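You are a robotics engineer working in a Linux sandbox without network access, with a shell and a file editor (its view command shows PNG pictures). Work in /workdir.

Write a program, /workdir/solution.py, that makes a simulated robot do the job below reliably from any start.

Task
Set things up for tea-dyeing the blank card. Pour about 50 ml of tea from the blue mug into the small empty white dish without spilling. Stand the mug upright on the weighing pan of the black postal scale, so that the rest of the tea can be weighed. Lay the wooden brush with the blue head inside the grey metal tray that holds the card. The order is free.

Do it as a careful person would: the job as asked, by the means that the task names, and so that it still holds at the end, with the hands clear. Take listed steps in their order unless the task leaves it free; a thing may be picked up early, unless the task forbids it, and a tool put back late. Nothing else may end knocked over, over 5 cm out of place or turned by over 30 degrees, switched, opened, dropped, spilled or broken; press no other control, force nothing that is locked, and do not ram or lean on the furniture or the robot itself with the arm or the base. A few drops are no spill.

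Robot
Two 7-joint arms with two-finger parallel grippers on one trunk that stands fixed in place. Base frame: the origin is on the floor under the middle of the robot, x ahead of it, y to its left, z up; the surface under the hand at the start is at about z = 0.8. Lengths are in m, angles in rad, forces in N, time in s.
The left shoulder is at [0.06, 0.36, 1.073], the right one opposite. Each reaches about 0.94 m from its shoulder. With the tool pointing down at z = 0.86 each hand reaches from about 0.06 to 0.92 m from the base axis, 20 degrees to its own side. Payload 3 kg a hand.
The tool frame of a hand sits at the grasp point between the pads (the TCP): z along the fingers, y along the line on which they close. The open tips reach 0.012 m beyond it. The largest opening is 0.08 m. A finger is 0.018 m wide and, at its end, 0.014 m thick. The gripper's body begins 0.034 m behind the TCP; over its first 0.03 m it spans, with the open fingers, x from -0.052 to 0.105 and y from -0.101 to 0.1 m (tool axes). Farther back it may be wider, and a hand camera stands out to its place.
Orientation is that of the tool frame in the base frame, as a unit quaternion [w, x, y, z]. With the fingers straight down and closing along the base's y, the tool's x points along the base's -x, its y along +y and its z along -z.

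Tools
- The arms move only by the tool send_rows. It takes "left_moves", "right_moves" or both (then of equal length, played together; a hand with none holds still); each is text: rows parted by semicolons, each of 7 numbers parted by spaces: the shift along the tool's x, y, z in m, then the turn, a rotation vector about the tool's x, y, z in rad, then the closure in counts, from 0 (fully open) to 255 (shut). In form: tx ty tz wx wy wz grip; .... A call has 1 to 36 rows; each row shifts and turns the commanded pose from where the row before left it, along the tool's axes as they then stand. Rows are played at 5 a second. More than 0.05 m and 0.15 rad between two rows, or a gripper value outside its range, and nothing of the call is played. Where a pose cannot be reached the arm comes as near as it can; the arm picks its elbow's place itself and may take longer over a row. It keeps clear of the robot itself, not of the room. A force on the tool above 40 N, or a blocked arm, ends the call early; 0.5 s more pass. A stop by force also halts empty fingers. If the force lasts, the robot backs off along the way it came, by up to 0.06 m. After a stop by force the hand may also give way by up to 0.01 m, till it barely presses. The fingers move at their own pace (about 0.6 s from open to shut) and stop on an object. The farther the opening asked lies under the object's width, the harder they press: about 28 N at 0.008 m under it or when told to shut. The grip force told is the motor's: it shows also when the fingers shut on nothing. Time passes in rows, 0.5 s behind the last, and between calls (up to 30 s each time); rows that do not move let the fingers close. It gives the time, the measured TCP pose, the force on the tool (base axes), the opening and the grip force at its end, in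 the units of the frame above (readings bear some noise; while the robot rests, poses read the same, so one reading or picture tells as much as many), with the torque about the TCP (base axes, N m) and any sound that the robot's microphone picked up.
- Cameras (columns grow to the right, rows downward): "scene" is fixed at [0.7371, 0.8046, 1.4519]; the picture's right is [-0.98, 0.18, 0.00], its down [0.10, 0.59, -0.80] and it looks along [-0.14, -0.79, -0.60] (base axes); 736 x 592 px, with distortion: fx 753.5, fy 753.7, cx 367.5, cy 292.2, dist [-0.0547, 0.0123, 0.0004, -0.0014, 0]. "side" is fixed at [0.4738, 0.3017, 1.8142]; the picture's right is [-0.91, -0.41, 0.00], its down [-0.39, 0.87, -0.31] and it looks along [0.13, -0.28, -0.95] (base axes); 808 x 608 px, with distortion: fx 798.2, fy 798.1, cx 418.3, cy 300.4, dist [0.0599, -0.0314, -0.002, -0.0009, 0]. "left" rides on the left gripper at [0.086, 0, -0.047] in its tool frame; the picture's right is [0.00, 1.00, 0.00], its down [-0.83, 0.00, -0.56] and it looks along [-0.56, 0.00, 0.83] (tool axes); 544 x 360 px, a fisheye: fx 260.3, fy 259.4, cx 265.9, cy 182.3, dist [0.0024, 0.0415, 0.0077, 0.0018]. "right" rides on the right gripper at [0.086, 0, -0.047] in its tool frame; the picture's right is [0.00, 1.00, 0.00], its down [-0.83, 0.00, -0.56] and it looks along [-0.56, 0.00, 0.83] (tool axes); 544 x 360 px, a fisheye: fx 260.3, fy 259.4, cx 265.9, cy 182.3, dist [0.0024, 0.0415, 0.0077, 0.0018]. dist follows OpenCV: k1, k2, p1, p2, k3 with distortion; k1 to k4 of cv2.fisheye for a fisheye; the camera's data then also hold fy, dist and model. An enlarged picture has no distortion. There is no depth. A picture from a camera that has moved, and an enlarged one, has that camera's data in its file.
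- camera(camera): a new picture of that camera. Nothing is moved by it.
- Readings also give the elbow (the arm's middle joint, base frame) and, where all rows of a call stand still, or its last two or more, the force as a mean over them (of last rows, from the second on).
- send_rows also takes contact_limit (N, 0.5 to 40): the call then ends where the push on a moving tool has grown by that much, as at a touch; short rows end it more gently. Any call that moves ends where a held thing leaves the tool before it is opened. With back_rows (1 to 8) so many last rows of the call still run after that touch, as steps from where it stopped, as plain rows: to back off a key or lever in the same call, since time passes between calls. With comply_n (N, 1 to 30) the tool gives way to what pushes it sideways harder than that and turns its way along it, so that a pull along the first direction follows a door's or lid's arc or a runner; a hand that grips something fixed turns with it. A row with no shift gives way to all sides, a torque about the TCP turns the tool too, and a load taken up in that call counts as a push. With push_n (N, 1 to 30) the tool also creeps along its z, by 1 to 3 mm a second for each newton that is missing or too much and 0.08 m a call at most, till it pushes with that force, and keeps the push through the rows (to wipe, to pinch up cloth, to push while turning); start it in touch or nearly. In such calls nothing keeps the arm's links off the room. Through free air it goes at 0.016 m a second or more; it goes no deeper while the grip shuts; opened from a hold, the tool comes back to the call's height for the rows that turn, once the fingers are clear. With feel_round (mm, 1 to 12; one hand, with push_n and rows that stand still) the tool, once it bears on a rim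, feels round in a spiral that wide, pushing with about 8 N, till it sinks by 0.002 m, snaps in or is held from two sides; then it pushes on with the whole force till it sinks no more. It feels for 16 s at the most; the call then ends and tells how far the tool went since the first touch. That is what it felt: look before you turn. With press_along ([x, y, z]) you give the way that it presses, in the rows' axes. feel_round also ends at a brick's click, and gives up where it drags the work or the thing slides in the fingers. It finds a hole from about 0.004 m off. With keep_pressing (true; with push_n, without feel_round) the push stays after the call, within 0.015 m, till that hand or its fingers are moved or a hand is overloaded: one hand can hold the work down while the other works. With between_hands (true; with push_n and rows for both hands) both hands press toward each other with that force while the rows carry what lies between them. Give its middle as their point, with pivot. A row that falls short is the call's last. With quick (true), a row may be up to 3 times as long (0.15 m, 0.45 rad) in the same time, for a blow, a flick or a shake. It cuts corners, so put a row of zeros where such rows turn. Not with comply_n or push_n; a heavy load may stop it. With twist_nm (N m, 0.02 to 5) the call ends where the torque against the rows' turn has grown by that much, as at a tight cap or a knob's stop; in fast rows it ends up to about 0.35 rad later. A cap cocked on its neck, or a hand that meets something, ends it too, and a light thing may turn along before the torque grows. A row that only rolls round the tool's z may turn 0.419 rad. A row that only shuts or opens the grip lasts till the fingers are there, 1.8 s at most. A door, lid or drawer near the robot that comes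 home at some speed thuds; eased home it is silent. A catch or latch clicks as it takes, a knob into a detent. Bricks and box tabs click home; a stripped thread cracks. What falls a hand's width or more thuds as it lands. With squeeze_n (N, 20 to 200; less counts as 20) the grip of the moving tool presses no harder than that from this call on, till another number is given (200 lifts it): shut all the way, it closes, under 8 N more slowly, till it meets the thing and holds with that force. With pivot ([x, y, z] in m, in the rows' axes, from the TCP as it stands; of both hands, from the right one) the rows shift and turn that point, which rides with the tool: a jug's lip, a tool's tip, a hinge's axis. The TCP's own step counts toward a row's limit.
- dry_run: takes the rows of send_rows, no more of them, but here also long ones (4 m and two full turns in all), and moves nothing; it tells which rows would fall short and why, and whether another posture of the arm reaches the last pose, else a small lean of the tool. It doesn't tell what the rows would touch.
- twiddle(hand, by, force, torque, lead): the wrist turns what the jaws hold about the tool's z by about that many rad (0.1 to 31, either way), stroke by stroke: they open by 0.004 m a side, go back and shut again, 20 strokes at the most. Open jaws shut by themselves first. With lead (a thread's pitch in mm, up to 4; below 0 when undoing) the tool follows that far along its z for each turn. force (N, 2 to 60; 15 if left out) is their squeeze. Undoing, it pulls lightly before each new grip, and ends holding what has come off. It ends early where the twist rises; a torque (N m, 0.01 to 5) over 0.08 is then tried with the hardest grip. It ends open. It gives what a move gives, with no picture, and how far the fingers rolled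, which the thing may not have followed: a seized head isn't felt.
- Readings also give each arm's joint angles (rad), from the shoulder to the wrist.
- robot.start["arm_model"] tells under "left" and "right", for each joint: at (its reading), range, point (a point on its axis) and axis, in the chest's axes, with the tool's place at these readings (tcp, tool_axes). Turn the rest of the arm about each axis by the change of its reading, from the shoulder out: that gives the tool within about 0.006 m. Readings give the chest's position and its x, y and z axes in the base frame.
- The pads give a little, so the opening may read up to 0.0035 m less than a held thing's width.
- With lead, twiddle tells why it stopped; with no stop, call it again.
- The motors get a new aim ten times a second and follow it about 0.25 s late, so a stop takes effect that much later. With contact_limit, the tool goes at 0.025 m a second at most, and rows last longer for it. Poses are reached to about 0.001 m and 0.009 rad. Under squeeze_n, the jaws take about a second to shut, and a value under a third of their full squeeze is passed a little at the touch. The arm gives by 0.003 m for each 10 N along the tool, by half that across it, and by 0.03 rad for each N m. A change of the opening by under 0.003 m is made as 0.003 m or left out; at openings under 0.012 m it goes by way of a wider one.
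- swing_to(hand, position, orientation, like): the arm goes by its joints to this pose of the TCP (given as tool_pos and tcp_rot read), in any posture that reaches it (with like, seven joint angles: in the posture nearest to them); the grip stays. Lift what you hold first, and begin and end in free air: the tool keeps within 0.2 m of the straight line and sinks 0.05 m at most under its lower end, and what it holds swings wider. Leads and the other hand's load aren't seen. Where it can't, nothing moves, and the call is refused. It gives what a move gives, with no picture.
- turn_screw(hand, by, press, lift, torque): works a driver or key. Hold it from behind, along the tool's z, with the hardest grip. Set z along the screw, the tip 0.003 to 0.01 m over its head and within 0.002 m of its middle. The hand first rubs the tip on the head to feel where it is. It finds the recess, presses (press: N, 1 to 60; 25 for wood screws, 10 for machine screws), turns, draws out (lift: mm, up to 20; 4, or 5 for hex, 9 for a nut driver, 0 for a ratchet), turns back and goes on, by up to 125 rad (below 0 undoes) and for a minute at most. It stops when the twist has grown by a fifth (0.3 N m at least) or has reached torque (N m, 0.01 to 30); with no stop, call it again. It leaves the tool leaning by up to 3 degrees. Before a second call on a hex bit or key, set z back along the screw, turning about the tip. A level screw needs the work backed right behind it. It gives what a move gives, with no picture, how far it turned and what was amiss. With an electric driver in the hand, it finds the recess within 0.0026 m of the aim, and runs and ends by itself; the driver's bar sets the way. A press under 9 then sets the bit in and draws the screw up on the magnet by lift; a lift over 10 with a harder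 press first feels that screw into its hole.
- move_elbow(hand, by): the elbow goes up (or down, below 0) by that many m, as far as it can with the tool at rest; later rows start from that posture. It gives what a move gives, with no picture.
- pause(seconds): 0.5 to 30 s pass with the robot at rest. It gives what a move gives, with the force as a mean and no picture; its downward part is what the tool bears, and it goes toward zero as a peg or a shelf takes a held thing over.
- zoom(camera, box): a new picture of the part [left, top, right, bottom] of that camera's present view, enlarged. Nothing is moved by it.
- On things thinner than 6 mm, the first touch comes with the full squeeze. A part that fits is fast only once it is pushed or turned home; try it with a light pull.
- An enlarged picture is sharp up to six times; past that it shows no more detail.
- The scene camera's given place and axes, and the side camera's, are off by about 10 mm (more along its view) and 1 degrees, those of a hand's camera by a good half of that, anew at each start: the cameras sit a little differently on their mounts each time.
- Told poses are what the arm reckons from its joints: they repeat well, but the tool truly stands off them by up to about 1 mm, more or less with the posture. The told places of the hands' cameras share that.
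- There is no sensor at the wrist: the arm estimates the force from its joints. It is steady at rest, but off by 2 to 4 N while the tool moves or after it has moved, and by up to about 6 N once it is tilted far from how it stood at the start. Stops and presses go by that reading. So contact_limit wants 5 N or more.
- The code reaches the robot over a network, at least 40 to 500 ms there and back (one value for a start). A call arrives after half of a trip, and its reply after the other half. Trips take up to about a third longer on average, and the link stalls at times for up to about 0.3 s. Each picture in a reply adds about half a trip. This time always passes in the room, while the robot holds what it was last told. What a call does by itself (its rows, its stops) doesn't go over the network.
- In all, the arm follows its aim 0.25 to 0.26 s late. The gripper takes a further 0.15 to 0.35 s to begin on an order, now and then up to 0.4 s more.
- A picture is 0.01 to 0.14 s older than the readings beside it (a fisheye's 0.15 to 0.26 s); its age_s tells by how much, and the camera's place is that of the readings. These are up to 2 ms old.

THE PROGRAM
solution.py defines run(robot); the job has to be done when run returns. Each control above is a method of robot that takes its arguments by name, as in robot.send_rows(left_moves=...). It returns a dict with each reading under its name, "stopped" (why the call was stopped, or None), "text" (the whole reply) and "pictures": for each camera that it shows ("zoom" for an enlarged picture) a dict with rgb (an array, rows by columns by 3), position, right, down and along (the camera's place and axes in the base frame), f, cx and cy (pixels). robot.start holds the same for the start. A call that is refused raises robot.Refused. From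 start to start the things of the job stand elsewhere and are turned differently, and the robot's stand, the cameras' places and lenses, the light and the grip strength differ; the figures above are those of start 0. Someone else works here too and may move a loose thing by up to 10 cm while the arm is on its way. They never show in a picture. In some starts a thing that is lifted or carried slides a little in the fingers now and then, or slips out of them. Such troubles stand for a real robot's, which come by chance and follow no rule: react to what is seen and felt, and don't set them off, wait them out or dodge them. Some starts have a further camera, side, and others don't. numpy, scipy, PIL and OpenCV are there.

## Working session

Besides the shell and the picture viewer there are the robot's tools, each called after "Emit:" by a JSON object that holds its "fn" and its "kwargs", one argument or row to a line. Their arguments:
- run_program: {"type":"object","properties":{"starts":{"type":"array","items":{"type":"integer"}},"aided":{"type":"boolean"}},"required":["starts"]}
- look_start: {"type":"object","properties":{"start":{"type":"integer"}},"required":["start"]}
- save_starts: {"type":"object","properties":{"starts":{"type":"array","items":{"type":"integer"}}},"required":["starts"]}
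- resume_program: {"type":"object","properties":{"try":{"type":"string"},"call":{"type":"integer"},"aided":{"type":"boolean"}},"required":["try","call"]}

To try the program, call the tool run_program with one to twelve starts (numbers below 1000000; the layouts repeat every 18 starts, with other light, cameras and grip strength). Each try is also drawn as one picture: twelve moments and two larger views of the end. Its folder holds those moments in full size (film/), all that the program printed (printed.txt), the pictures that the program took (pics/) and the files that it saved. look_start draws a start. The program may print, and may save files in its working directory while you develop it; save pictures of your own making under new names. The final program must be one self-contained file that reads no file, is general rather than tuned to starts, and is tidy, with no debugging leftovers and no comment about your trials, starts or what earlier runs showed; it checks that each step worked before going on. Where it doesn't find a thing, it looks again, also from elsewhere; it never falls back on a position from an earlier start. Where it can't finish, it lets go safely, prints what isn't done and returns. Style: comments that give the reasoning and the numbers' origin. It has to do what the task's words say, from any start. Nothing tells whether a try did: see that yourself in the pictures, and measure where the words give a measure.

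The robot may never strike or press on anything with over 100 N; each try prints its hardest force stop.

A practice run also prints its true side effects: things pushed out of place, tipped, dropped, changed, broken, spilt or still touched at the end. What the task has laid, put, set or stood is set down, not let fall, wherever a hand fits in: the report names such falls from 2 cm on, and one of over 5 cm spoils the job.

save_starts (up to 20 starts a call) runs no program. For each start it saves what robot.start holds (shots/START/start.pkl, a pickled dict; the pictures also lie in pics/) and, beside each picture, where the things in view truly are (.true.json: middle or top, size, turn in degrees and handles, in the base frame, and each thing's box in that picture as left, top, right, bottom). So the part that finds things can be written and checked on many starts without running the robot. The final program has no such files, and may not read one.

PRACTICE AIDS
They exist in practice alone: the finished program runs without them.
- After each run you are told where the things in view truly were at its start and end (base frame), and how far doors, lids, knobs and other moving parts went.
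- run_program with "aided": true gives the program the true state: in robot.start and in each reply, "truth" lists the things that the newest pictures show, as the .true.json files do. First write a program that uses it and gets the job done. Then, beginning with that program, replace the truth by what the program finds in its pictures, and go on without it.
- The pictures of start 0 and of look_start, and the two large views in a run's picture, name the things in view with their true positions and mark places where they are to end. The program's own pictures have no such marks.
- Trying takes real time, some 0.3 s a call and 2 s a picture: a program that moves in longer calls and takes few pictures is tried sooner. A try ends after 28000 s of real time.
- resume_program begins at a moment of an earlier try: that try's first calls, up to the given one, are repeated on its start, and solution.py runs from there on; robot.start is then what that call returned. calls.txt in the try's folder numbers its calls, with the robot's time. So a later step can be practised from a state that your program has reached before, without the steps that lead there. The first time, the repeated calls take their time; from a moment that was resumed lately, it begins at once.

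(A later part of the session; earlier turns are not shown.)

Emit:
{"fn": "run_program", "kwargs": {
  "starts": [4,7,0,10,11,13,14,16],
  "aided": true
}}

```text
start 4: the program ran to its end; ended at 200 s after 107 calls; force stops 0; side effects: none; picture: runs/064_start4/film.png
truly, at the start (base frame, m): mug middle [0.81, -0.167, 0.847], turned 153.0 degrees; dye dish middle [0.53, 0.045, 0.815], turned -90.0 degrees; postal scale pan top [0.578, 0.185, 0.818], turned -90.0 degrees; paste brush middle [0.71, -0.215, 0.806], turned -90.0 degrees; dyeing tray top [0.56, -0.135, 0.802], turned -90.0 degrees; spray bottle trigger middle [0.78, -0.354, 0.98], turned to -0.0 degrees (shut 0.0, open 20.0); postal scale middle [0.56, 0.185, 0.809], turned -90.0 degrees; sponge middle [0.54, -0.35, 0.816]; postal scale tare button middle [0.474, 0.13, 0.819], slid to -0.0 (shut 0.0, open 0.002); spray bottle middle [0.78, -0.385, 0.912], turned -90.0 degrees; wax pellet middle [0.579, 0.401, 0.805], turned -39.0 degrees; wax pellet middle [0.601, 0.404, 0.805], turned 29.0 degrees; dyeing tray middle [0.56, -0.135, 0.807], turned -90.0 degrees; blank dyeing card middle [0.56, -0.135, 0.802], turned -87.0 degrees; wax pellet middle [0.619, 0.406, 0.805], turned 97.0 degrees; paste tin middle [0.79, 0.265, 0.811], turned -90.0 degrees
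truly, at the end (base frame, m): mug middle [0.568, 0.167, 0.865], turned -112.0 degrees; dye dish middle [0.53, 0.045, 0.815], turned -90.0 degrees; postal scale pan top [0.578, 0.185, 0.818], turned -90.0 degrees; paste brush middle [0.71, -0.215, 0.806], turned -90.0 degrees; dyeing tray top [0.56, -0.135, 0.802], turned -90.0 degrees; bee seal die middle [0.5, 0.51, 0.844], turned -90.0 degrees; sponge middle [0.54, -0.35, 0.816]; wax pellet middle [0.581, 0.423, 0.805], turned -56.0 degrees; wax pellet middle [0.583, 0.442, 0.805], turned -73.0 degrees; wax pellet middle [0.584, 0.457, 0.805], turned -90.0 degrees; wax pellet middle [0.579, 0.401, 0.805], turned -39.0 degrees; stone tile middle [0.51, 0.62, 0.804], turned -90.0 degrees; wax pellet middle [0.597, 0.454, 0.805], turned -22.0 degrees; wax pellet middle [0.597, 0.439, 0.805], turned -5.0 degrees; wax pellet middle [0.599, 0.424, 0.805], turned 12.0 degrees; wax pellet tray middle [0.6, 0.43, 0.806], turned -90.0 degrees
truly, parts that move: spray bottle trigger turns from 0 (shut) to 20 (open) degrees: -0 at the start, -0 to -0 on the way, -0 at the end; postal scale tare button slides from 0 (shut) to 2 (open) mm: -0 at the start, -0 to -0 on the way, -0 at the end; right supply cupboard door turns from 0 (shut) to 108 (open) degrees: 0 at the start, 0 to 0 on the way, 0 at the end

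start 7: the program ran to its end; ended at 200 s after 106 calls; force stops 0; side effects: none; picture: runs/064_start7/film.png
truly, at the start (base frame, m): mug middle [0.782, 0.076, 0.847], turned 79.0 degrees; dye dish middle [0.554, 0.13, 0.815], turned -90.0 degrees; postal scale pan top [0.602, 0.27, 0.818], turned -90.0 degrees; paste brush middle [0.788, -0.117, 0.806], turned 120.0 degrees; dyeing tray top [0.584, -0.05, 0.802], turned -90.0 degrees; postal scale tare button middle [0.498, 0.215, 0.819], slid to -0.0 (shut 0.0, open 0.002); dyeing tray middle [0.584, -0.05, 0.807], turned -90.0 degrees; blank dyeing card middle [0.584, -0.05, 0.802], turned -87.0 degrees; postal scale middle [0.584, 0.27, 0.809], turned -90.0 degrees; spray bottle trigger middle [0.804, -0.269, 0.98], turned to -0.0 degrees (shut 0.0, open 20.0); sponge middle [0.54, -0.3, 0.816]; wax pellet middle [0.579, 0.451, 0.805], turned -39.0 degrees; wax pellet middle [0.601, 0.454, 0.805], turned 29.0 degrees; wax pellet middle [0.582, 0.473, 0.805], turned -56.0 degrees; wax pellet middle [0.619, 0.456, 0.805], turned 97.0 degrees; wax pellet middle [0.599, 0.474, 0.805], turned 12.0 degrees
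truly, at the end (base frame, m): mug middle [0.62, 0.272, 0.865], turned 12.0 degrees; dye dish middle [0.554, 0.13, 0.815], turned -90.0 degrees; postal scale pan top [0.602, 0.27, 0.818], turned -90.0 degrees; paste brush middle [0.788, -0.117, 0.806], turned 120.0 degrees; dyeing tray top [0.589, -0.049, 0.802], turned -91.0 degrees; bee seal die middle [0.5, 0.56, 0.844], turned -90.0 degrees; sponge middle [0.54, -0.3, 0.816]; wax pellet middle [0.579, 0.451, 0.805], turned -39.0 degrees; wax pellet middle [0.582, 0.473, 0.805], turned -56.0 degrees; wax pellet middle [0.583, 0.492, 0.805], turned -73.0 degrees; wax pellet middle [0.584, 0.507, 0.805], turned -90.0 degrees; wax pellet middle [0.599, 0.474, 0.805], turned 12.0 degrees; wax pellet middle [0.597, 0.489, 0.805], turned -5.0 degrees; wax pellet middle [0.601, 0.454, 0.805], turned 29.0 degrees; wax pellet middle [0.597, 0.504, 0.805], turned -22.0 degrees; wax pellet tray middle [0.6, 0.48, 0.806], turned -90.0 degrees
truly, parts that move: postal scale tare button slides from 0 (shut) to 2 (open) mm: -0 at the start, -0 to -0 on the way, -0 at the end; spray bottle trigger turns from 0 (shut) to 20 (open) degrees: -0 at the start, -0 to -0 on the way, -0 at the end; right supply cupboard door turns from 0 (shut) to 108 (open) degrees: 0 at the start, 0 to 0 on the way, 0 at the end

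start 0: the program ran to its end; ended at 188 s after 107 calls; force stops 0; side effects: none; picture: runs/064_start0/film.png
truly, at the start (base frame, m): mug middle [0.818, 0.122, 0.847], turned 172.0 degrees; dye dish middle [0.579, 0.077, 0.815], turned 157.0 degrees; postal scale pan top [0.676, 0.27, 0.818], turned -90.0 degrees; paste brush middle [0.86, -0.074, 0.806], turned 66.0 degrees; dyeing tray top [0.63, -0.087, 0.802], turned 3.0 degrees; dyeing tray middle [0.63, -0.087, 0.807], turned 3.0 degrees; blank dyeing card middle [0.63, -0.087, 0.802], turned 6.0 degrees; postal scale tare button middle [0.572, 0.215, 0.819], slid to -0.0 (shut 0.0, open 0.002); sponge middle [0.59, -0.3, 0.816]; postal scale middle [0.658, 0.27, 0.809], turned -90.0 degrees; spray bottle trigger middle [0.878, -0.269, 0.98], turned to -0.0 degrees (shut 0.0, open 20.0); spray bottle middle [0.878, -0.3, 0.912], turned -90.0 degrees; wax pellet middle [0.651, 0.454, 0.805], turned 29.0 degrees; wax pellet middle [0.632, 0.473, 0.805], turned -56.0 degrees; wax pellet middle [0.669, 0.456, 0.805], turned 97.0 degrees; wax pellet middle [0.649, 0.474, 0.805], turned 12.0 degrees
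truly, at the end (base frame, m): mug middle [0.657, 0.277, 0.865], turned 151.0 degrees; dye dish middle [0.579, 0.077, 0.815], turned 157.0 degrees; postal scale pan top [0.676, 0.27, 0.818], turned -90.0 degrees; paste brush middle [0.86, -0.074, 0.806], turned 66.0 degrees; dyeing tray top [0.63, -0.086, 0.802], turned 3.0 degrees; bee seal die middle [0.55, 0.56, 0.844], turned -90.0 degrees; sponge middle [0.59, -0.3, 0.816]; wax pellet tray middle [0.65, 0.48, 0.806], turned -90.0 degrees; stone tile middle [0.56, 0.67, 0.804], turned -90.0 degrees; wax pellet middle [0.669, 0.456, 0.805], turned 97.0 degrees; postal scale tare button middle [0.572, 0.215, 0.819], slid to -0.0 (shut 0.0, open 0.002)
truly, parts that move: postal scale tare button slides from 0 (shut) to 2 (open) mm: -0 at the start, -0 to -0 on the way, -0 at the end; spray bottle trigger turns from 0 (shut) to 20 (open) degrees: -0 at the start, -0 to -0 on the way, -0 at the end; right supply cupboard door turns from 0 (shut) to 108 (open) degrees: 0 at the start, 0 to 0 on the way, 0 at the end; wax warmer switch turns from 8 (shut) to -8 (open) degrees: 8 at the start, 8 to 8 on the way, 8 at the end

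start 10: the program ran to its end; ended at 1458 s after 643 calls; force stops 0; side effects: tea mug tipped; spilled 179 ml or g; something was spilt; picture: runs/064_start10/film.png
truly, at the start (base frame, m): mug middle [0.707, 0.192, 0.847], turned 79.0 degrees; dye dish middle [0.48, 0.121, 0.815], turned -90.0 degrees; postal scale pan top [0.528, 0.261, 0.818], turned -90.0 degrees; paste brush middle [0.715, -0.083, 0.806], turned 108.0 degrees; dyeing tray top [0.529, -0.166, 0.802], turned -94.0 degrees; spray bottle trigger middle [0.73, -0.278, 0.98], turned to -0.0 degrees (shut 0.0, open 20.0); postal scale middle [0.51, 0.261, 0.809], turned -90.0 degrees; postal scale tare button middle [0.424, 0.206, 0.819], slid to -0.0 (shut 0.0, open 0.002); spray bottle middle [0.73, -0.309, 0.912], turned -90.0 degrees; wax pellet middle [0.529, 0.401, 0.805], turned -39.0 degrees; dyeing tray middle [0.529, -0.166, 0.807], turned -94.0 degrees; blank dyeing card middle [0.529, -0.166, 0.802], turned -91.0 degrees; wax pellet middle [0.551, 0.404, 0.805], turned 29.0 degrees; wax pellet middle [0.531, 0.423, 0.805], turned -56.0 degrees; wax pellet middle [0.569, 0.406, 0.805], turned 97.0 degrees; wax pellet middle [0.549, 0.424, 0.805], turned 12.0 degrees
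truly, at the end (base frame, m): mug middle [0.702, 0.243, 0.831], turned 111.0 degrees; dye dish middle [0.48, 0.121, 0.815], turned -90.0 degrees; postal scale pan top [0.528, 0.261, 0.818], turned -90.0 degrees; paste brush middle [0.715, -0.083, 0.806], turned 108.0 degrees; dyeing tray top [0.529, -0.166, 0.802], turned -94.0 degrees; bee seal die middle [0.45, 0.51, 0.844], turned -90.0 degrees; sponge middle [0.49, -0.35, 0.816]; wax pellet middle [0.533, 0.442, 0.805], turned -73.0 degrees; wax pellet middle [0.531, 0.423, 0.805], turned -56.0 degrees; wax pellet middle [0.534, 0.457, 0.805], turned -90.0 degrees; wax pellet middle [0.529, 0.401, 0.805], turned -39.0 degrees; wax pellet middle [0.547, 0.454, 0.805], turned -22.0 degrees; wax pellet middle [0.547, 0.439, 0.805], turned -5.0 degrees; wax pellet middle [0.549, 0.424, 0.805], turned 12.0 degrees; wax pellet tray middle [0.55, 0.43, 0.806], turned -90.0 degrees; wax pellet middle [0.551, 0.404, 0.805], turned 29.0 degrees
truly, parts that move: spray bottle trigger turns from 0 (shut) to 20 (open) degrees: -0 at the start, -0 to -0 on the way, -0 at the end; postal scale tare button slides from 0 (shut) to 2 (open) mm: -0 at the start, -0 to -0 on the way, -0 at the end
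Not done: 50 ml of tea are not poured; the mug is not on the scale

start 11: the program ran to its end; ended at 395 s after 323 calls; force stops 0; side effects: none; picture: runs/064_start11/film.png
truly, at the start (base frame, m): mug middle [0.805, 0.082, 0.847], turned 136.0 degrees; dye dish middle [0.58, 0.046, 0.815], turned -90.0 degrees; postal scale pan top [0.628, 0.186, 0.818], turned -90.0 degrees; paste brush middle [0.865, -0.154, 0.806], turned 117.0 degrees; dyeing tray top [0.646, -0.133, 0.802], turned -168.0 degrees; spray bottle trigger middle [0.83, -0.353, 0.98], turned to -0.0 degrees (shut 0.0, open 20.0); sponge middle [0.59, -0.35, 0.816]; dyeing tray middle [0.646, -0.133, 0.807], turned -168.0 degrees; blank dyeing card middle [0.646, -0.133, 0.802], turned -165.0 degrees; spray bottle middle [0.83, -0.384, 0.912], turned -90.0 degrees; postal scale middle [0.61, 0.186, 0.809], turned -90.0 degrees; postal scale tare button middle [0.524, 0.131, 0.819], slid to -0.0 (shut 0.0, open 0.002); wax pellet middle [0.629, 0.401, 0.805], turned -39.0 degrees; wax pellet middle [0.651, 0.404, 0.805], turned 29.0 degrees; wax pellet middle [0.631, 0.423, 0.805], turned -56.0 degrees; wax pellet middle [0.669, 0.406, 0.805], turned 97.0 degrees
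truly, at the end (base frame, m): mug middle [0.606, 0.198, 0.865], turned 136.0 degrees; dye dish middle [0.565, 0.022, 0.815], turned -101.0 degrees; postal scale pan top [0.628, 0.186, 0.818], turned -90.0 degrees; paste brush middle [0.865, -0.154, 0.806], turned 117.0 degrees; dyeing tray top [0.639, -0.141, 0.802], turned -168.0 degrees; bee seal die middle [0.55, 0.51, 0.844], turned -90.0 degrees; sponge middle [0.59, -0.35, 0.816]; stone tile middle [0.56, 0.62, 0.804], turned -90.0 degrees; wax pellet middle [0.631, 0.423, 0.805], turned -56.0 degrees; wax pellet middle [0.633, 0.442, 0.805], turned -73.0 degrees; wax pellet middle [0.629, 0.401, 0.805], turned -39.0 degrees; wax pellet middle [0.634, 0.457, 0.805], turned -90.0 degrees; wax pellet middle [0.647, 0.454, 0.805], turned -22.0 degrees; wax pellet middle [0.647, 0.439, 0.805], turned -5.0 degrees; wax pellet middle [0.649, 0.424, 0.805], turned 12.0 degrees; wax pellet tray middle [0.65, 0.43, 0.806], turned -90.0 degrees
truly, parts that move: spray bottle trigger turns from 0 (shut) to 20 (open) degrees: -0 at the start, -0 to -0 on the way, -0 at the end; postal scale tare button slides from 0 (shut) to 2 (open) mm: -0 at the start, -0 to -0 on the way, -0 at the end; right supply cupboard door turns from 0 (shut) to 108 (open) degrees: 0 at the start, 0 to 0 on the way, 0 at the end

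start 13: the program ran to its end; ended at 205 s after 131 calls; force stops 0; side effects: none; picture: runs/064_start13/film.png
truly, at the start (base frame, m): mug middle [0.788, 0.239, 0.847], turned 73.0 degrees; dye dish middle [0.53, 0.197, 0.815], turned -90.0 degrees; postal scale pan top [0.578, 0.337, 0.818], turned -90.0 degrees; paste brush middle [0.649, -0.293, 0.806], turned -97.0 degrees; dyeing tray top [0.56, 0.017, 0.802], turned -90.0 degrees; postal scale middle [0.56, 0.337, 0.809], turned -90.0 degrees; postal scale tare button middle [0.474, 0.282, 0.819], slid to -0.0 (shut 0.0, open 0.002); spray bottle trigger middle [0.78, -0.202, 0.98], turned to -0.0 degrees (shut 0.0, open 20.0); wax pellet middle [0.601, 0.454, 0.805], turned 29.0 degrees; wax pellet middle [0.582, 0.473, 0.805], turned -56.0 degrees; wax pellet middle [0.599, 0.474, 0.805], turned 12.0 degrees; wax pellet middle [0.621, 0.472, 0.805], turned 80.0 degrees; wax pellet tray middle [0.6, 0.48, 0.806], turned -90.0 degrees; wax pellet middle [0.583, 0.492, 0.805], turned -73.0 degrees; wax pellet middle [0.597, 0.489, 0.805], turned -5.0 degrees; bee seal die middle [0.5, 0.56, 0.844], turned -90.0 degrees
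truly, at the end (base frame, m): mug middle [0.594, 0.341, 0.865], turned 23.0 degrees; dye dish middle [0.53, 0.197, 0.815], turned -90.0 degrees; postal scale pan top [0.578, 0.337, 0.818], turned -90.0 degrees; paste brush middle [0.649, -0.293, 0.806], turned -97.0 degrees; dyeing tray top [0.563, 0.017, 0.802], turned -91.0 degrees; bee seal die middle [0.5, 0.56, 0.844], turned -90.0 degrees; sponge middle [0.54, -0.3, 0.816]; postal scale tare button middle [0.474, 0.282, 0.819], slid to -0.0 (shut 0.0, open 0.002); wax pellet middle [0.582, 0.473, 0.805], turned -56.0 degrees; postal scale middle [0.56, 0.337, 0.809], turned -90.0 degrees; wax pellet middle [0.597, 0.489, 0.805], turned -5.0 degrees; wax pellet tray middle [0.6, 0.48, 0.806], turned -90.0 degrees; stone tile middle [0.51, 0.67, 0.804], turned -90.0 degrees; wax warmer switch middle [0.639, 0.61, 0.822], turned to 8.0 degrees (shut 8.0, open -8.0); spray bottle trigger middle [0.78, -0.202, 0.98], turned to -0.0 degrees (shut 0.0, open 20.0)
truly, parts that move: postal scale tare button slides from 0 (shut) to 2 (open) mm: -0 at the start, -0 to -0 on the way, -0 at the end; spray bottle trigger turns from 0 (shut) to 20 (open) degrees: -0 at the start, -0 to -0 on the way, -0 at the end; right supply cupboard door turns from 0 (shut) to 108 (open) degrees: 0 at the start, 0 to 0 on the way, 0 at the end; wax warmer switch turns from 8 (shut) to -8 (open) degrees: 8 at the start, 8 to 8 on the way, 8 at the end

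start 14: the program ran to its end; ended at 154 s after 104 calls; force stops 0; side effects: none; picture: runs/064_start14/film.png
truly, at the start (base frame, m): mug middle [0.803, 0.103, 0.847], turned 110.0 degrees; dye dish middle [0.53, 0.031, 0.815], turned -90.0 degrees; postal scale pan top [0.578, 0.171, 0.818], turned -90.0 degrees; paste brush middle [0.745, -0.084, 0.806], turned 111.0 degrees; dyeing tray top [0.56, -0.149, 0.802], turned -90.0 degrees; spray bottle trigger middle [0.78, -0.368, 0.98], turned to -0.0 degrees (shut 0.0, open 20.0); dyeing tray middle [0.56, -0.149, 0.807], turned -90.0 degrees; blank dyeing card middle [0.56, -0.149, 0.802], turned -87.0 degrees; sponge middle [0.54, -0.35, 0.816]; postal scale middle [0.56, 0.171, 0.809], turned -90.0 degrees; postal scale tare button middle [0.474, 0.116, 0.819], slid to -0.0 (shut 0.0, open 0.002); spray bottle middle [0.78, -0.399, 0.912], turned -90.0 degrees; wax pellet middle [0.601, 0.404, 0.805], turned 29.0 degrees; wax pellet middle [0.619, 0.406, 0.805], turned 97.0 degrees; wax pellet middle [0.581, 0.423, 0.805], turned -56.0 degrees; paste tin middle [0.79, 0.251, 0.811], turned -90.0 degrees
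truly, at the end (base frame, m): mug middle [0.593, 0.17, 0.865], turned 2.0 degrees; dye dish middle [0.53, 0.031, 0.815], turned -90.0 degrees; postal scale pan top [0.578, 0.171, 0.818], turned -90.0 degrees; paste brush middle [0.745, -0.084, 0.806], turned 112.0 degrees; dyeing tray top [0.56, -0.149, 0.802], turned -90.0 degrees; bee seal die middle [0.5, 0.51, 0.844], turned -90.0 degrees; sponge middle [0.54, -0.35, 0.816]; stone tile middle [0.51, 0.62, 0.804], turned -90.0 degrees; wax pellet tray middle [0.6, 0.43, 0.806], turned -90.0 degrees; dyeing tray middle [0.56, -0.149, 0.807], turned -90.0 degrees; blank dyeing card middle [0.56, -0.149, 0.802], turned -87.0 degrees; wax pellet middle [0.619, 0.406, 0.805], turned 97.0 degrees; wax warmer switch middle [0.639, 0.56, 0.822], turned to 8.0 degrees (shut 8.0, open -8.0); spray bottle trigger middle [0.78, -0.368, 0.98], turned to -0.0 degrees (shut 0.0, open 20.0); melting spoon middle [0.7, 0.618, 0.852], turned -90.0 degrees
truly, parts that move: spray bottle trigger turns from 0 (shut) to 20 (open) degrees: -0 at the start, -0 to -0 on the way, -0 at the end; postal scale tare button slides from 0 (shut) to 2 (open) mm: -0 at the start, -0 to -0 on the way, -0 at the end; right supply cupboard door turns from 0 (shut) to 108 (open) degrees: 0 at the start, 0 to 0 on the way, 0 at the end; wax warmer switch turns from 8 (shut) to -8 (open) degrees: 8 at the start, 8 to 8 on the way, 8 at the end

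start 16: the program ran to its end; ended at 166 s after 111 calls; force stops 0; side effects: none; picture: runs/064_start16/film.png
truly, at the start (base frame, m): mug middle [0.86, 0.109, 0.847], turned -168.0 degrees; dye dish middle [0.58, 0.124, 0.815], turned -90.0 degrees; postal scale pan top [0.628, 0.264, 0.818], turned -90.0 degrees; paste brush middle [0.815, -0.101, 0.806], turned -143.0 degrees; dyeing tray top [0.61, -0.056, 0.802], turned -90.0 degrees; sponge middle [0.59, -0.35, 0.816]; dyeing tray middle [0.61, -0.056, 0.807], turned -90.0 degrees; blank dyeing card middle [0.61, -0.056, 0.802], turned -87.0 degrees; postal scale middle [0.61, 0.264, 0.809], turned -90.0 degrees; wax pellet middle [0.629, 0.401, 0.805], turned -39.0 degrees; bee seal die middle [0.55, 0.51, 0.844], turned -90.0 degrees; wax pellet middle [0.651, 0.404, 0.805], turned 29.0 degrees; wax pellet middle [0.631, 0.423, 0.805], turned -56.0 degrees; wax pellet middle [0.669, 0.406, 0.805], turned 97.0 degrees; spray bottle trigger middle [0.83, -0.276, 0.98], turned to -0.0 degrees (shut 0.0, open 20.0); wax pellet middle [0.649, 0.424, 0.805], turned 12.0 degrees
truly, at the end (base frame, m): mug middle [0.61, 0.27, 0.865], turned 163.0 degrees; dye dish middle [0.58, 0.124, 0.815], turned -90.0 degrees; postal scale pan top [0.628, 0.264, 0.818], turned -90.0 degrees; paste brush middle [0.815, -0.101, 0.806], turned -143.0 degrees; dyeing tray top [0.612, -0.056, 0.802], turned -90.0 degrees; bee seal die middle [0.55, 0.51, 0.844], turned -90.0 degrees; sponge middle [0.59, -0.35, 0.816]; stone tile middle [0.56, 0.62, 0.804], turned -90.0 degrees; wax pellet middle [0.631, 0.423, 0.805], turned -56.0 degrees; wax pellet middle [0.633, 0.442, 0.805], turned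 -73.0 degrees; wax pellet middle [0.629, 0.401, 0.805], turned -39.0 degrees; wax pellet middle [0.634, 0.457, 0.805], turned -90.0 degrees; postal scale tare button middle [0.524, 0.209, 0.819], slid to -0.0 (shut 0.0, open 0.002); wax pellet middle [0.647, 0.454, 0.805], turned -22.0 degrees; wax pellet middle [0.647, 0.439, 0.805], turned -5.0 degrees; wax pellet middle [0.649, 0.424, 0.805], turned 12.0 degrees
truly, parts that move: spray bottle trigger turns from 0 (shut) to 20 (open) degrees: -0 at the start, -0 to -0 on the way, -0 at the end; postal scale tare button slides from 0 (shut) to 2 (open) mm: -0 at the start, -0 to -0 on the way, -0 at the end; right supply cupboard door turns from 0 (shut) to 108 (open) degrees: 0 at the start, 0 to 0 on the way, 0 at the end
```

```bash
cd /workdir/runs; for s in 10 11; do echo "== $s"; grep -E "LEAN|FOUND|TRUE|leanvote|pinch|mugfit|set |again|volume|Trouble|Not done|stopped|held|leg|pour" 064_start$s/log.txt | head -$((s==10?14:110)) | cut -c1-150; done; for s in 4 7 0 13 14 16; do echo "== $s"; grep -E "LEAN|FOUND|TRUE|leanvote|volume" 064_start$s/log.txt | head -12; done
```

```text
== 10
pinch left 0.59 [0.672 0.162 0.879] [ 0.03 -0.1  -1.  ] True
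again mug (array([0.7072, 0.1744, 0.895 ]), 80, 0.83)
volume 182.9 poured 0.0
pinch left 0.38 [0.668 0.168 0.879] [ 0.02 -0.1  -1.  ] True
mugfit [-1.3 -0.4  1.2] [0.2 0.2] 56 0.82
mugfit [-1.2 -0.4  1.3] [0.3 0.3] 53 0.85
pinched 0.0051
mugfit [-0.9 -2.7 -2. ] [1.1 0.2] 53 0.87
  held 44.6 [-37.7   2.5 -15.8] [-2.5  1.2] 0.0051
LEAN scale 0.02 [0.637 0.202 0.875]
leg 47.1 0.041 [0.631 0.184 0.91 ] 0.0051
leg 48.8 0.035 [0.6   0.197 0.91 ] 0.0051
set [0.6378 0.2018 0.9701] [0.1, 0.4, -1.0] 0.0
leanvote 0.51 0.65 [0.736 0.237 0.905] [ 0.09 -0.    1.  ]
== 11
pinch left 0.57 [0.802 0.034 0.879] [ 0.14 -0.05 -0.99] True
again mug (array([0.8193, 0.0724, 0.895 ]), 136, 0.78)
volume 180.1 poured 0.0
pinch left 0.24 [0.803 0.036 0.879] [ 0.14 -0.06 -0.99] True
mugfit [-0.6  0.2  0.7] [0.4 0.3] 55 0.85
mugfit [-0.9  0.6  0.4] [0.3 0.2] 53 0.74
pinched 0.0053
mugfit [-0.7 -1.9 -0.6] [-0.3 -0.4] 53 0.85
  held 35.8 [-37.5   2.1 -14.8] [-1.9  1.8] 0.0053
LEAN tray 0.029 [0.762 0.002 0.875]
leg 37.9 0.067 [ 0.759 -0.014  0.907] 0.0053
leg 39.3 0.022 [ 0.744 -0.032  0.908] 0.0053
set [0.7616 0.0018 0.9669] [0.0, 0.9, -0.4] 0.0
leanvote 0.95 0.85 [ 0.756 -0.002  0.905] [-0.08 -0.03  1.  ]
FOUND True [0.7637 0.0011 0.895 ] [0. 0. 1.] 140
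TRUE {'centre': [0.749, 0.013, 0.847], 'yaw': 136.0, 'tilt': 0, 'foot_top_z': [0.8, 0.895]}
pinch left 0.24 [0.767 0.039 0.879] [ 0.1  -0.01 -1.  ] False
mugfit [-0.2 -0.2 -0.1] [-0.6  0. ] 48 0.9
mugfit [ 0.1  0.9 -0.4] [-0.3  0.5] 40 0.9
pinched 0.006
mugfit [-1.   0.8 -1.5] [-2.   0.5] 40 0.85
  held 64.6 [-37.   -1.5 -15.2] [-1.8 -1. ] 0.0059
leg 66.4 0.0 [0.766 0.039 0.907] 0.0059
mugfit [-0.3 -0.2  0. ] [ 0.1 -0. ] 41 0.83
  held 66.4 [-36.7  -1.3 -15.2] [ 0.  -0.1] 0.0059
leg 68.5 0.069 [0.728 0.093 0.911] 0.0059
mugfit [-0.1  0.1 -0.6] [-0.1  0.2] 41 0.83
  held 68.5 [-36.6  -1.4 -14.6] [ 0.  -0.1] 0.0059
leg 70.7 0.084 [0.679 0.157 0.911] 0.0059
mugfit [-0.3 -1.1  0.9] [ 0.7 -0.5] 40 0.82
  held 70.7 [-36.3  -0.3 -15.5] [0.3 0.6] 0.0059
leg 73.0 0.084 [0.632 0.221 0.91 ] 0.0059
mugfit [ 0.3  1.7 -1. ] [-1.1  0.8] 41 0.88
  held 73.0 [-36.6  -1.9 -14.6] [-0.7 -1. ] 0.0059
stopped left 76.7 stopped in row 12 (left hand): the force on the tool changed by as much as was asked; the commanded pose now lies on the row's line,
set [0.6238 0.1848 0.9121] [-1.3, 0.9, -3.4] 0.0059
again mug (array([0.6219, 0.1871, 0.913 ]), 124, 0.88)
volume 180.1 poured 0.0
pinch left 0.23 [0.601 0.155 0.897] [ 0.08 -0.06 -1.  ] True
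mugfit [-0.9  0.3  0.7] [0.5 0.4] 56 0.8
mugfit [-1.1  0.6  0.7] [0.3 0.2] 53 0.85
pinched 0.005
mugfit [-0.8 -1.9 -0.8] [-0.5 -0.6] 53 0.91
  held 93.3 [-37.6   1.3 -15.4] [-1.9  1.4] 0.0049
leg 95.6 0.059 [0.58  0.1   0.922] 0.0044
mugfit [-0.5  0.1  1.6] [-1.1  0.5] 51 0.82
  held 95.6 [-37.    1.2 -14.9] [-0.1 -3. ] 0.0044
leg 98.1 0.088 [0.545 0.02  0.925] 0.0052
mugfit [ 0.7 -0.6 -1. ] [0.7 1.7] 53 0.75
  held 98.1 [-37.7   1.8   6.1] [0.3 0.4] 0.0052
stopped left 99.8 stopped in row 3 (left hand): the force on the tool changed by as much as was asked; the commanded pose now lies on the row's line, 
set [0.5666 0.0516 0.9187] [0.0, 2.1, -1.8] 0.0052
leanvote 0.51 0.63 [0.565 0.064 0.903] [-0.18 -0.07  0.98]
FOUND True [0.5649 0.0639 0.9033] [-0.18 -0.07  0.98] 128
TRUE {'centre': [0.551, 0.074, 0.869], 'yaw': 116.0, 'tilt': 9, 'foot_top_z': [0.811, 0.927]}
pinch left 0.21 [0.568 0.027 0.885] [ 0.28  0.06 -0.96] False
mugfit [ 3.7  6.6 21.7] [2.6 7.1] 56 0.39
leanvote 0.59 0.66 [0.566 0.063 0.905] [-0.07 -0.06  1.  ]
FOUND True [0.5657 0.0626 0.9046] [-0.07 -0.06  1.  ] 124
TRUE {'centre': [0.551, 0.074, 0.869], 'yaw': 116.0, 'tilt': 9, 'foot_top_z': [0.811, 0.927]}
pinch left 0.22 [0.567 0.025 0.887] [ 0.17  0.06 -0.98] False
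mugfit [ 3.3 12.9 22.2] [-5.   4.8] 56 0.46
leanvote 0.59 0.65 [0.566 0.061 0.905] [-0.08 -0.03  1.  ]
FOUND True [0.5662 0.0613 0.9046] [-0.08 -0.03  1.  ] 124
TRUE {'centre': [0.551, 0.074, 0.869], 'yaw': 116.0, 'tilt': 9, 'foot_top_z': [0.811, 0.927]}
pinch left 0.22 [0.568 0.024 0.888] [ 0.18  0.03 -0.98] False
mugfit [ 3.2 13.5 22.8] [-4.1  3.8] 56 0.48
leanvote 0.57 0.66 [0.566 0.064 0.905] [-0.09  0.    1.  ]
FOUND True [0.5662 0.0639 0.9046] [-0.09  0.    1.  ] 120
TRUE {'centre': [0.551, 0.074, 0.869], 'yaw': 116.0, 'tilt': 9, 'foot_top_z': [0.811, 0.927]}
pinch left 0.22 [0.568 0.026 0.889] [ 0.19 -0.   -0.98] False
mugfit [ 0.  11.1 18.5] [-2.7  1.9] 57 0.47
leanvote 0.59 0.66 [0.567 0.064 0.905] [-0.07 -0.06  1.  ]
FOUND True [0.567  0.0638 0.9046] [-0.07 -0.06  1.  ] 124
TRUE {'centre': [0.551, 0.074, 0.869], 'yaw': 116.0, 'tilt': 9, 'foot_top_z': [0.811, 0.927]}
pinch left 0.22 [0.568 0.027 0.887] [ 0.17  0.06 -0.98] False
mugfit [ 2.5 12.6 21.8] [-4.1  5.6] 57 0.49
leanvote 0.56 0.65 [0.567 0.064 0.905] [-0.07 -0.06  1.  ]
FOUND True [0.5673 0.0636 0.9046] [-0.07 -0.06  1.  ] 124
TRUE {'centre': [0.551, 0.074, 0.869], 'yaw': 116.0, 'tilt': 9, 'foot_top_z': [0.811, 0.927]}
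pinch left 0.22 [0.568 0.026 0.887] [ 0.17  0.06 -0.98] False
mugfit [ 3.9 12.  19.3] [-4.   5.4] 56 0.46
leanvote 0.59 0.64 [0.568 0.059 0.905] [-0.07 -0.06  1.  ]
FOUND True [0.5678 0.0589 0.9046] [-0.07 -0.06  1.  ] 128
TRUE {'centre': [0.551, 0.074, 0.869], 'yaw': 116.0, 'tilt': 9, 'foot_top_z': [0.811, 0.927]}
pinch left 0.22 [0.569 0.022 0.887] [ 0.17  0.06 -0.98] False
mugfit [ 5.4 16.5 26.2] [-5.   5.3] 56 0.52
leanvote 0.57 0.65 [0.567 0.062 0.905] [-0.08 -0.03  1.  ]
FOUND True [0.5673 0.0621 0.9046] [-0.08 -0.03  1.  ] 124
TRUE {'centre': [0.551, 0.074, 0.869], 'yaw': 116.0, 'tilt': 9, 'foot_top_z': [0.811, 0.927]}
pinch left 0.22 [0.569 0.024 0.888] [ 0.18  0.03 -0.98] False
mugfit [ 3.3 13.5 21.3] [-4.   3.3] 56 0.52
leanvote 0.58 0.65 [0.569 0.064 0.905] [-0.07 -0.06  1.  ]
FOUND True [0.5688 0.0637 0.9046] [-0.07 -0.06  1.  ] 128
TRUE {'centre': [0.551, 0.074, 0.869], 'yaw': 116.0, 'tilt': 9, 'foot_top_z': [0.811, 0.927]}
pinch left 0.22 [0.57  0.026 0.887] [ 0.17  0.06 -0.98] False
mugfit [ 4.  13.7 18.8] [-3.7  5.6] 56 0.52
mugfit [-3.6  0.   0.9] [4.6 5.1] 55 0.55
pinched 0.0059
mugfit [1.  0.1 1.7] [-0.5  0.1] 55 0.82
  held 235.5 [-35.3  -1.  -20.4] [-3.6 -7.4] 0.0059
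leg 237.3 0.0 [0.555 0.028 0.919] 0.0059
mugfit [ 0.7 -0.6 -0.5] [0.6 0.1] 55 0.8
  held 237.3 [-36.   -0.4 -19.9] [0.1 0.6] 0.0059
leg 240.4 0.152 [0.611 0.152 0.906] 0.0059
mugfit [ 0.2 -1.1 -0.7] [0.5 0.4] 55 0.85
  held 240.4 [-36.2   0.7 -19.2] [-0.5  0.4] 0.0059
stopped left 243.9 stopped in row 11 (left hand): the force on the tool changed by as much as was asked; the commanded pose now lies on the row's line
set [0.6229 0.1859 0.9134] [-0.4, -0.4, -2.5] 0.0059
again mug (array([0.6233, 0.185 , 0.913 ]), 96, 0.95)
== 4
volume 177.3 poured 0.0
LEAN tray 0.03 [ 0.677 -0.155  0.854]
leanvote 0.55 0.9 [ 0.685 -0.154  0.905] [ 0.09 -0.    1.  ]
FOUND True [ 0.6848 -0.1542  0.9046] [ 0.09 -0.    1.  ] 156
TRUE {'centre': [0.665, -0.149, 0.86], 'yaw': 159.0, 'tilt': 5, 'foot_top_z': [0.807, 0.913]}
volume 178.3 poured 0.0
volume 125.6 poured 52.6
== 7
volume 182.9 poured 0.0
LEAN tray -0.011 [ 0.663 -0.007  0.851]
leanvote 0.43 0.68 [ 0.636 -0.007  0.898] [-0.37  0.    0.93]
FOUND True [ 0.6355 -0.0075  0.8981] [-0.37  0.    0.93] 76
TRUE {'centre': [0.652, 0.009, 0.858], 'yaw': 79.0, 'tilt': 17, 'foot_top_z': [0.798, 0.918]}
volume 182.9 poured 0.0
volume 135.8 poured 47.1
== 0
volume 181.0 poured 0.0
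LEAN tray -0.022 [ 0.702 -0.016  0.847]
leanvote 0.57 0.88 [ 0.702 -0.04   0.901] [-0.05 -0.27  0.96]
FOUND True [ 0.7018 -0.0401  0.9013] [-0.05 -0.27  0.96] 172
TRUE {'centre': [0.685, -0.024, 0.856], 'yaw': 171.0, 'tilt': 13, 'foot_top_z': [0.799, 0.914]}
volume 181.0 poured 0.0
volume 132.1 poured 49.0
== 13
volume 179.2 poured 0.0
LEAN tray -0.026 [0.622 0.072 0.84 ]
leanvote 0.62 0.86 [0.605 0.069 0.901] [-0.26 -0.09  0.96]
FOUND True [0.6046 0.0688 0.9013] [-0.26 -0.09  0.96] 76
TRUE {'centre': [0.618, 0.089, 0.856], 'yaw': 72.0, 'tilt': 11, 'foot_top_z': [0.799, 0.914]}
volume 180.1 poured 0.0
volume 179.2 poured 0.0
volume 127.5 poured 51.7
== 14
volume 180.1 poured 0.0
LEAN tray 0.03 [ 0.679 -0.041  0.857]
leanvote 0.69 0.9 [ 0.685 -0.037  0.905] [0.08 0.03 1.  ]
FOUND True [ 0.6851 -0.0369  0.9046] [0.08 0.03 1.  ] 104
TRUE {'centre': [0.674, -0.023, 0.86], 'yaw': 104.0, 'tilt': 3, 'foot_top_z': [0.81, 0.91]}
volume 181.0 poured 0.0
volume 131.2 poured 49.9
== 16
volume 180.1 poured 0.0
LEAN tray -0.028 [ 0.668 -0.014  0.835]
leanvote 0.63 0.82 [ 0.651 -0.012  0.901] [-0.28  0.    0.96]
FOUND True [ 0.651  -0.012   0.9013] [-0.28  0.    0.96] -172
TRUE {'centre': [0.645, -0.016, 0.852], 'yaw': -174.0, 'tilt': 11, 'foot_top_z': [0.793, 0.91]}
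volume 181.0 poured 0.0
volume 131.2 poured 49.9
```

View /workdir/runs/064_start11/film.png

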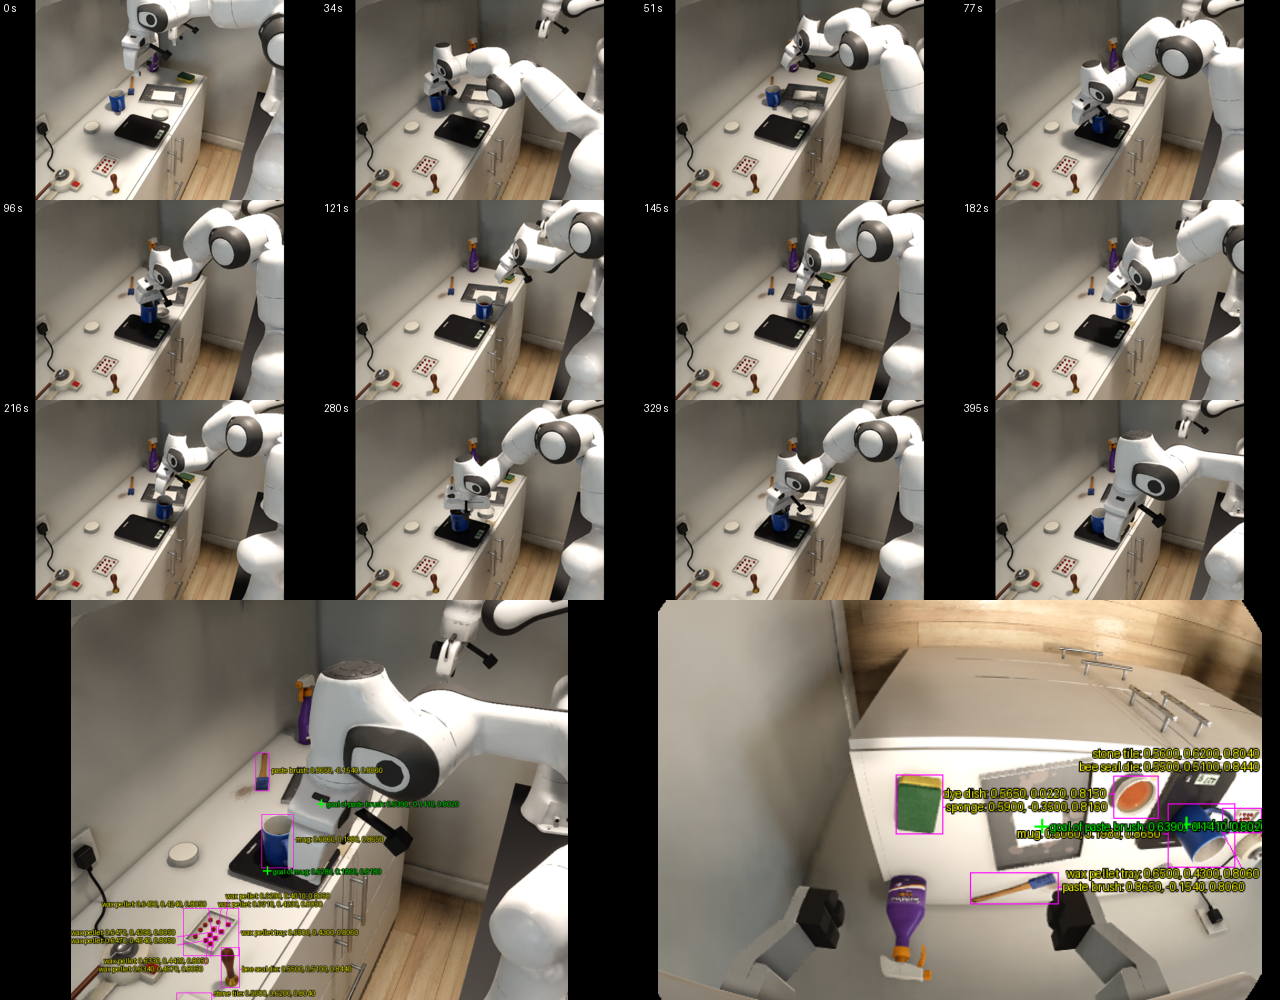

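```bash
cd /workdir/dev; cat fake.py | head -60; cat sim1.py | head -70; grep -n "leg\|LEG" src/*.py | grep -v "#DEV"
```

```text
from lib import *
import common, t5
class Fake:
    Refused=RuntimeError
    def __init__(self,start): self.start=start
def make_room(i):
    T=t5.truth(i); start=common.load(i)[0]
    Arm.view_of=lambda self,p: None
    room=Room(Fake(start)); room.make_way=lambda arm: None
    for a in room.arms: a.can_play=lambda poses: True
    c=lambda n: np.array(T[n]['centre'])
    T.setdefault('spray bottle',{'centre':{15:(0.776,-0.35,0.9),16:(0.83,-0.307,0.9)}.get(i)})
    room.wall=c('sponge')[0]+0.34
    room.scale=Thing((*c('postal scale')[:2],0.818),0.0,SCALE_SIZE)
    room.tray=Thing((*c('dyeing tray')[:2],0.814),np.radians(T['dyeing tray']['yaw']),TRAY_SIZE) if 'centre' in T['dyeing tray'] else None
    room.dish=Thing((*c('dye dish')[:2],0.83),radius=DISH_RADIUS)
    room.mug=Thing(room.scale.place+[0.018,0,0.095],radius=MUG_RADIUS)
    b=T['paste brush']; room.brush=Thing((*b['centre'][:2],0.808),np.radians(b['yaw']),(BRUSH_LENGTH,BRUSH_WIDTH))
    room.bystanders={'purple':[Thing((*c('spray bottle')[:2],0.8),radius=0.055,top=1.03)],'green':[Thing((*c('sponge')[:2],0.8),radius=0.058,top=0.833)]}
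    if 'paste tin' in T: room.bystanders['tin']=[Thing((*c('paste tin')[:2],0.822),radius=TIN_RADIUS)]
    return room,T
def moved(room,rng):
    b=room.brush
    for _ in range(200):
        a=rng.uniform(0,2*np.pi); t=Thing(b.place+rng.uniform(0.05,0.10)*heading(a),b.yaw+rng.normal()*0.05,b.size)
        pts=placed(t.pose(),BRUSH); pts[:,2]=0.801
        if room.clearance(pts,b)>-0.002: return t
    return b
import numpy as np
def sim(course,k,p=2.0,show=False):
    # course: ml below onset for each row
    t=np.arange(0,len(course)*0.2+1.0,0.005); c=np.interp(t,np.arange(len(course))*0.2,course)
    out=0;Q=[];x=c[0]
    for ci in c:
        x+=(ci-x)*0.005/0.12
        e=max(x-out,0); q=k*e**p; out+=q*0.005; Q.append(q)
    Q=np.array(Q)
    if show: print(np.round(Q[::40],1))
    return round(out,1),round(Q.max(),1),[round((Q[Q<q]).sum()*0.005,2) for q in (3,6,10)]
old=np.r_[-30,-23,-15,-7,np.linspace(0,67,20),67,67-np.array([6,18,35,54,70,80,84])]
if __name__=='__main__':
  for k in (0.01,0.015,0.02,0.03):
    print(k,sim(old,k,show=True))
    new=np.r_[-30,-22,-8,9,23,31,np.arange(35,72,3.7),70-np.array([8,28,52,72,84])]
    print('   new',sim(new,k,show=True))
src/f_arm.py:58:        self.leg = None         # how far it is carried between two looks at it
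src/f_arm.py:71:    def take(self, pose, shape, leg):
src/f_arm.py:73:        self.held, self.shape, self.source, self.leg = np.linalg.inv(self.pose) @ pose, shape, pose, leg
src/g_room.py:9:# and in legs, so that the hold can be checked on the way.
src/g_room.py:11:# The brush's legs are the shorter: when it tips in the fingers, its far end sinks by more than the gap.
src/g_room.py:12:MUG_LEG, BRUSH_LEG = 0.16, 0.06
src/g_room.py:121:        """Take the load, upright, to over a pose. False if it is stopped, or holds() fails after a leg.
src/g_room.py:123:        What holds() notes of the load's pose and shape in the hand is made up for in the next leg.
src/g_room.py:127:        # A load that has sunk in the fingers would shove what it is to pass over, so legs end before edges.
src/g_room.py:130:            ends.extend(np.linspace(ends[-1], mark, int((mark - ends[-1]) / arm.leg) + 2)[1:])
src/h_mug.py:220:                arm.take(standing, mug_points(self.handle), MUG_LEG)
src/i_brush.py:282:                arm.take(held_brush(arm.look(), arm.pose @ held, arm.pose[:3, 3], False), [SAGGING_BRUSH], BRUSH_LEG)
```

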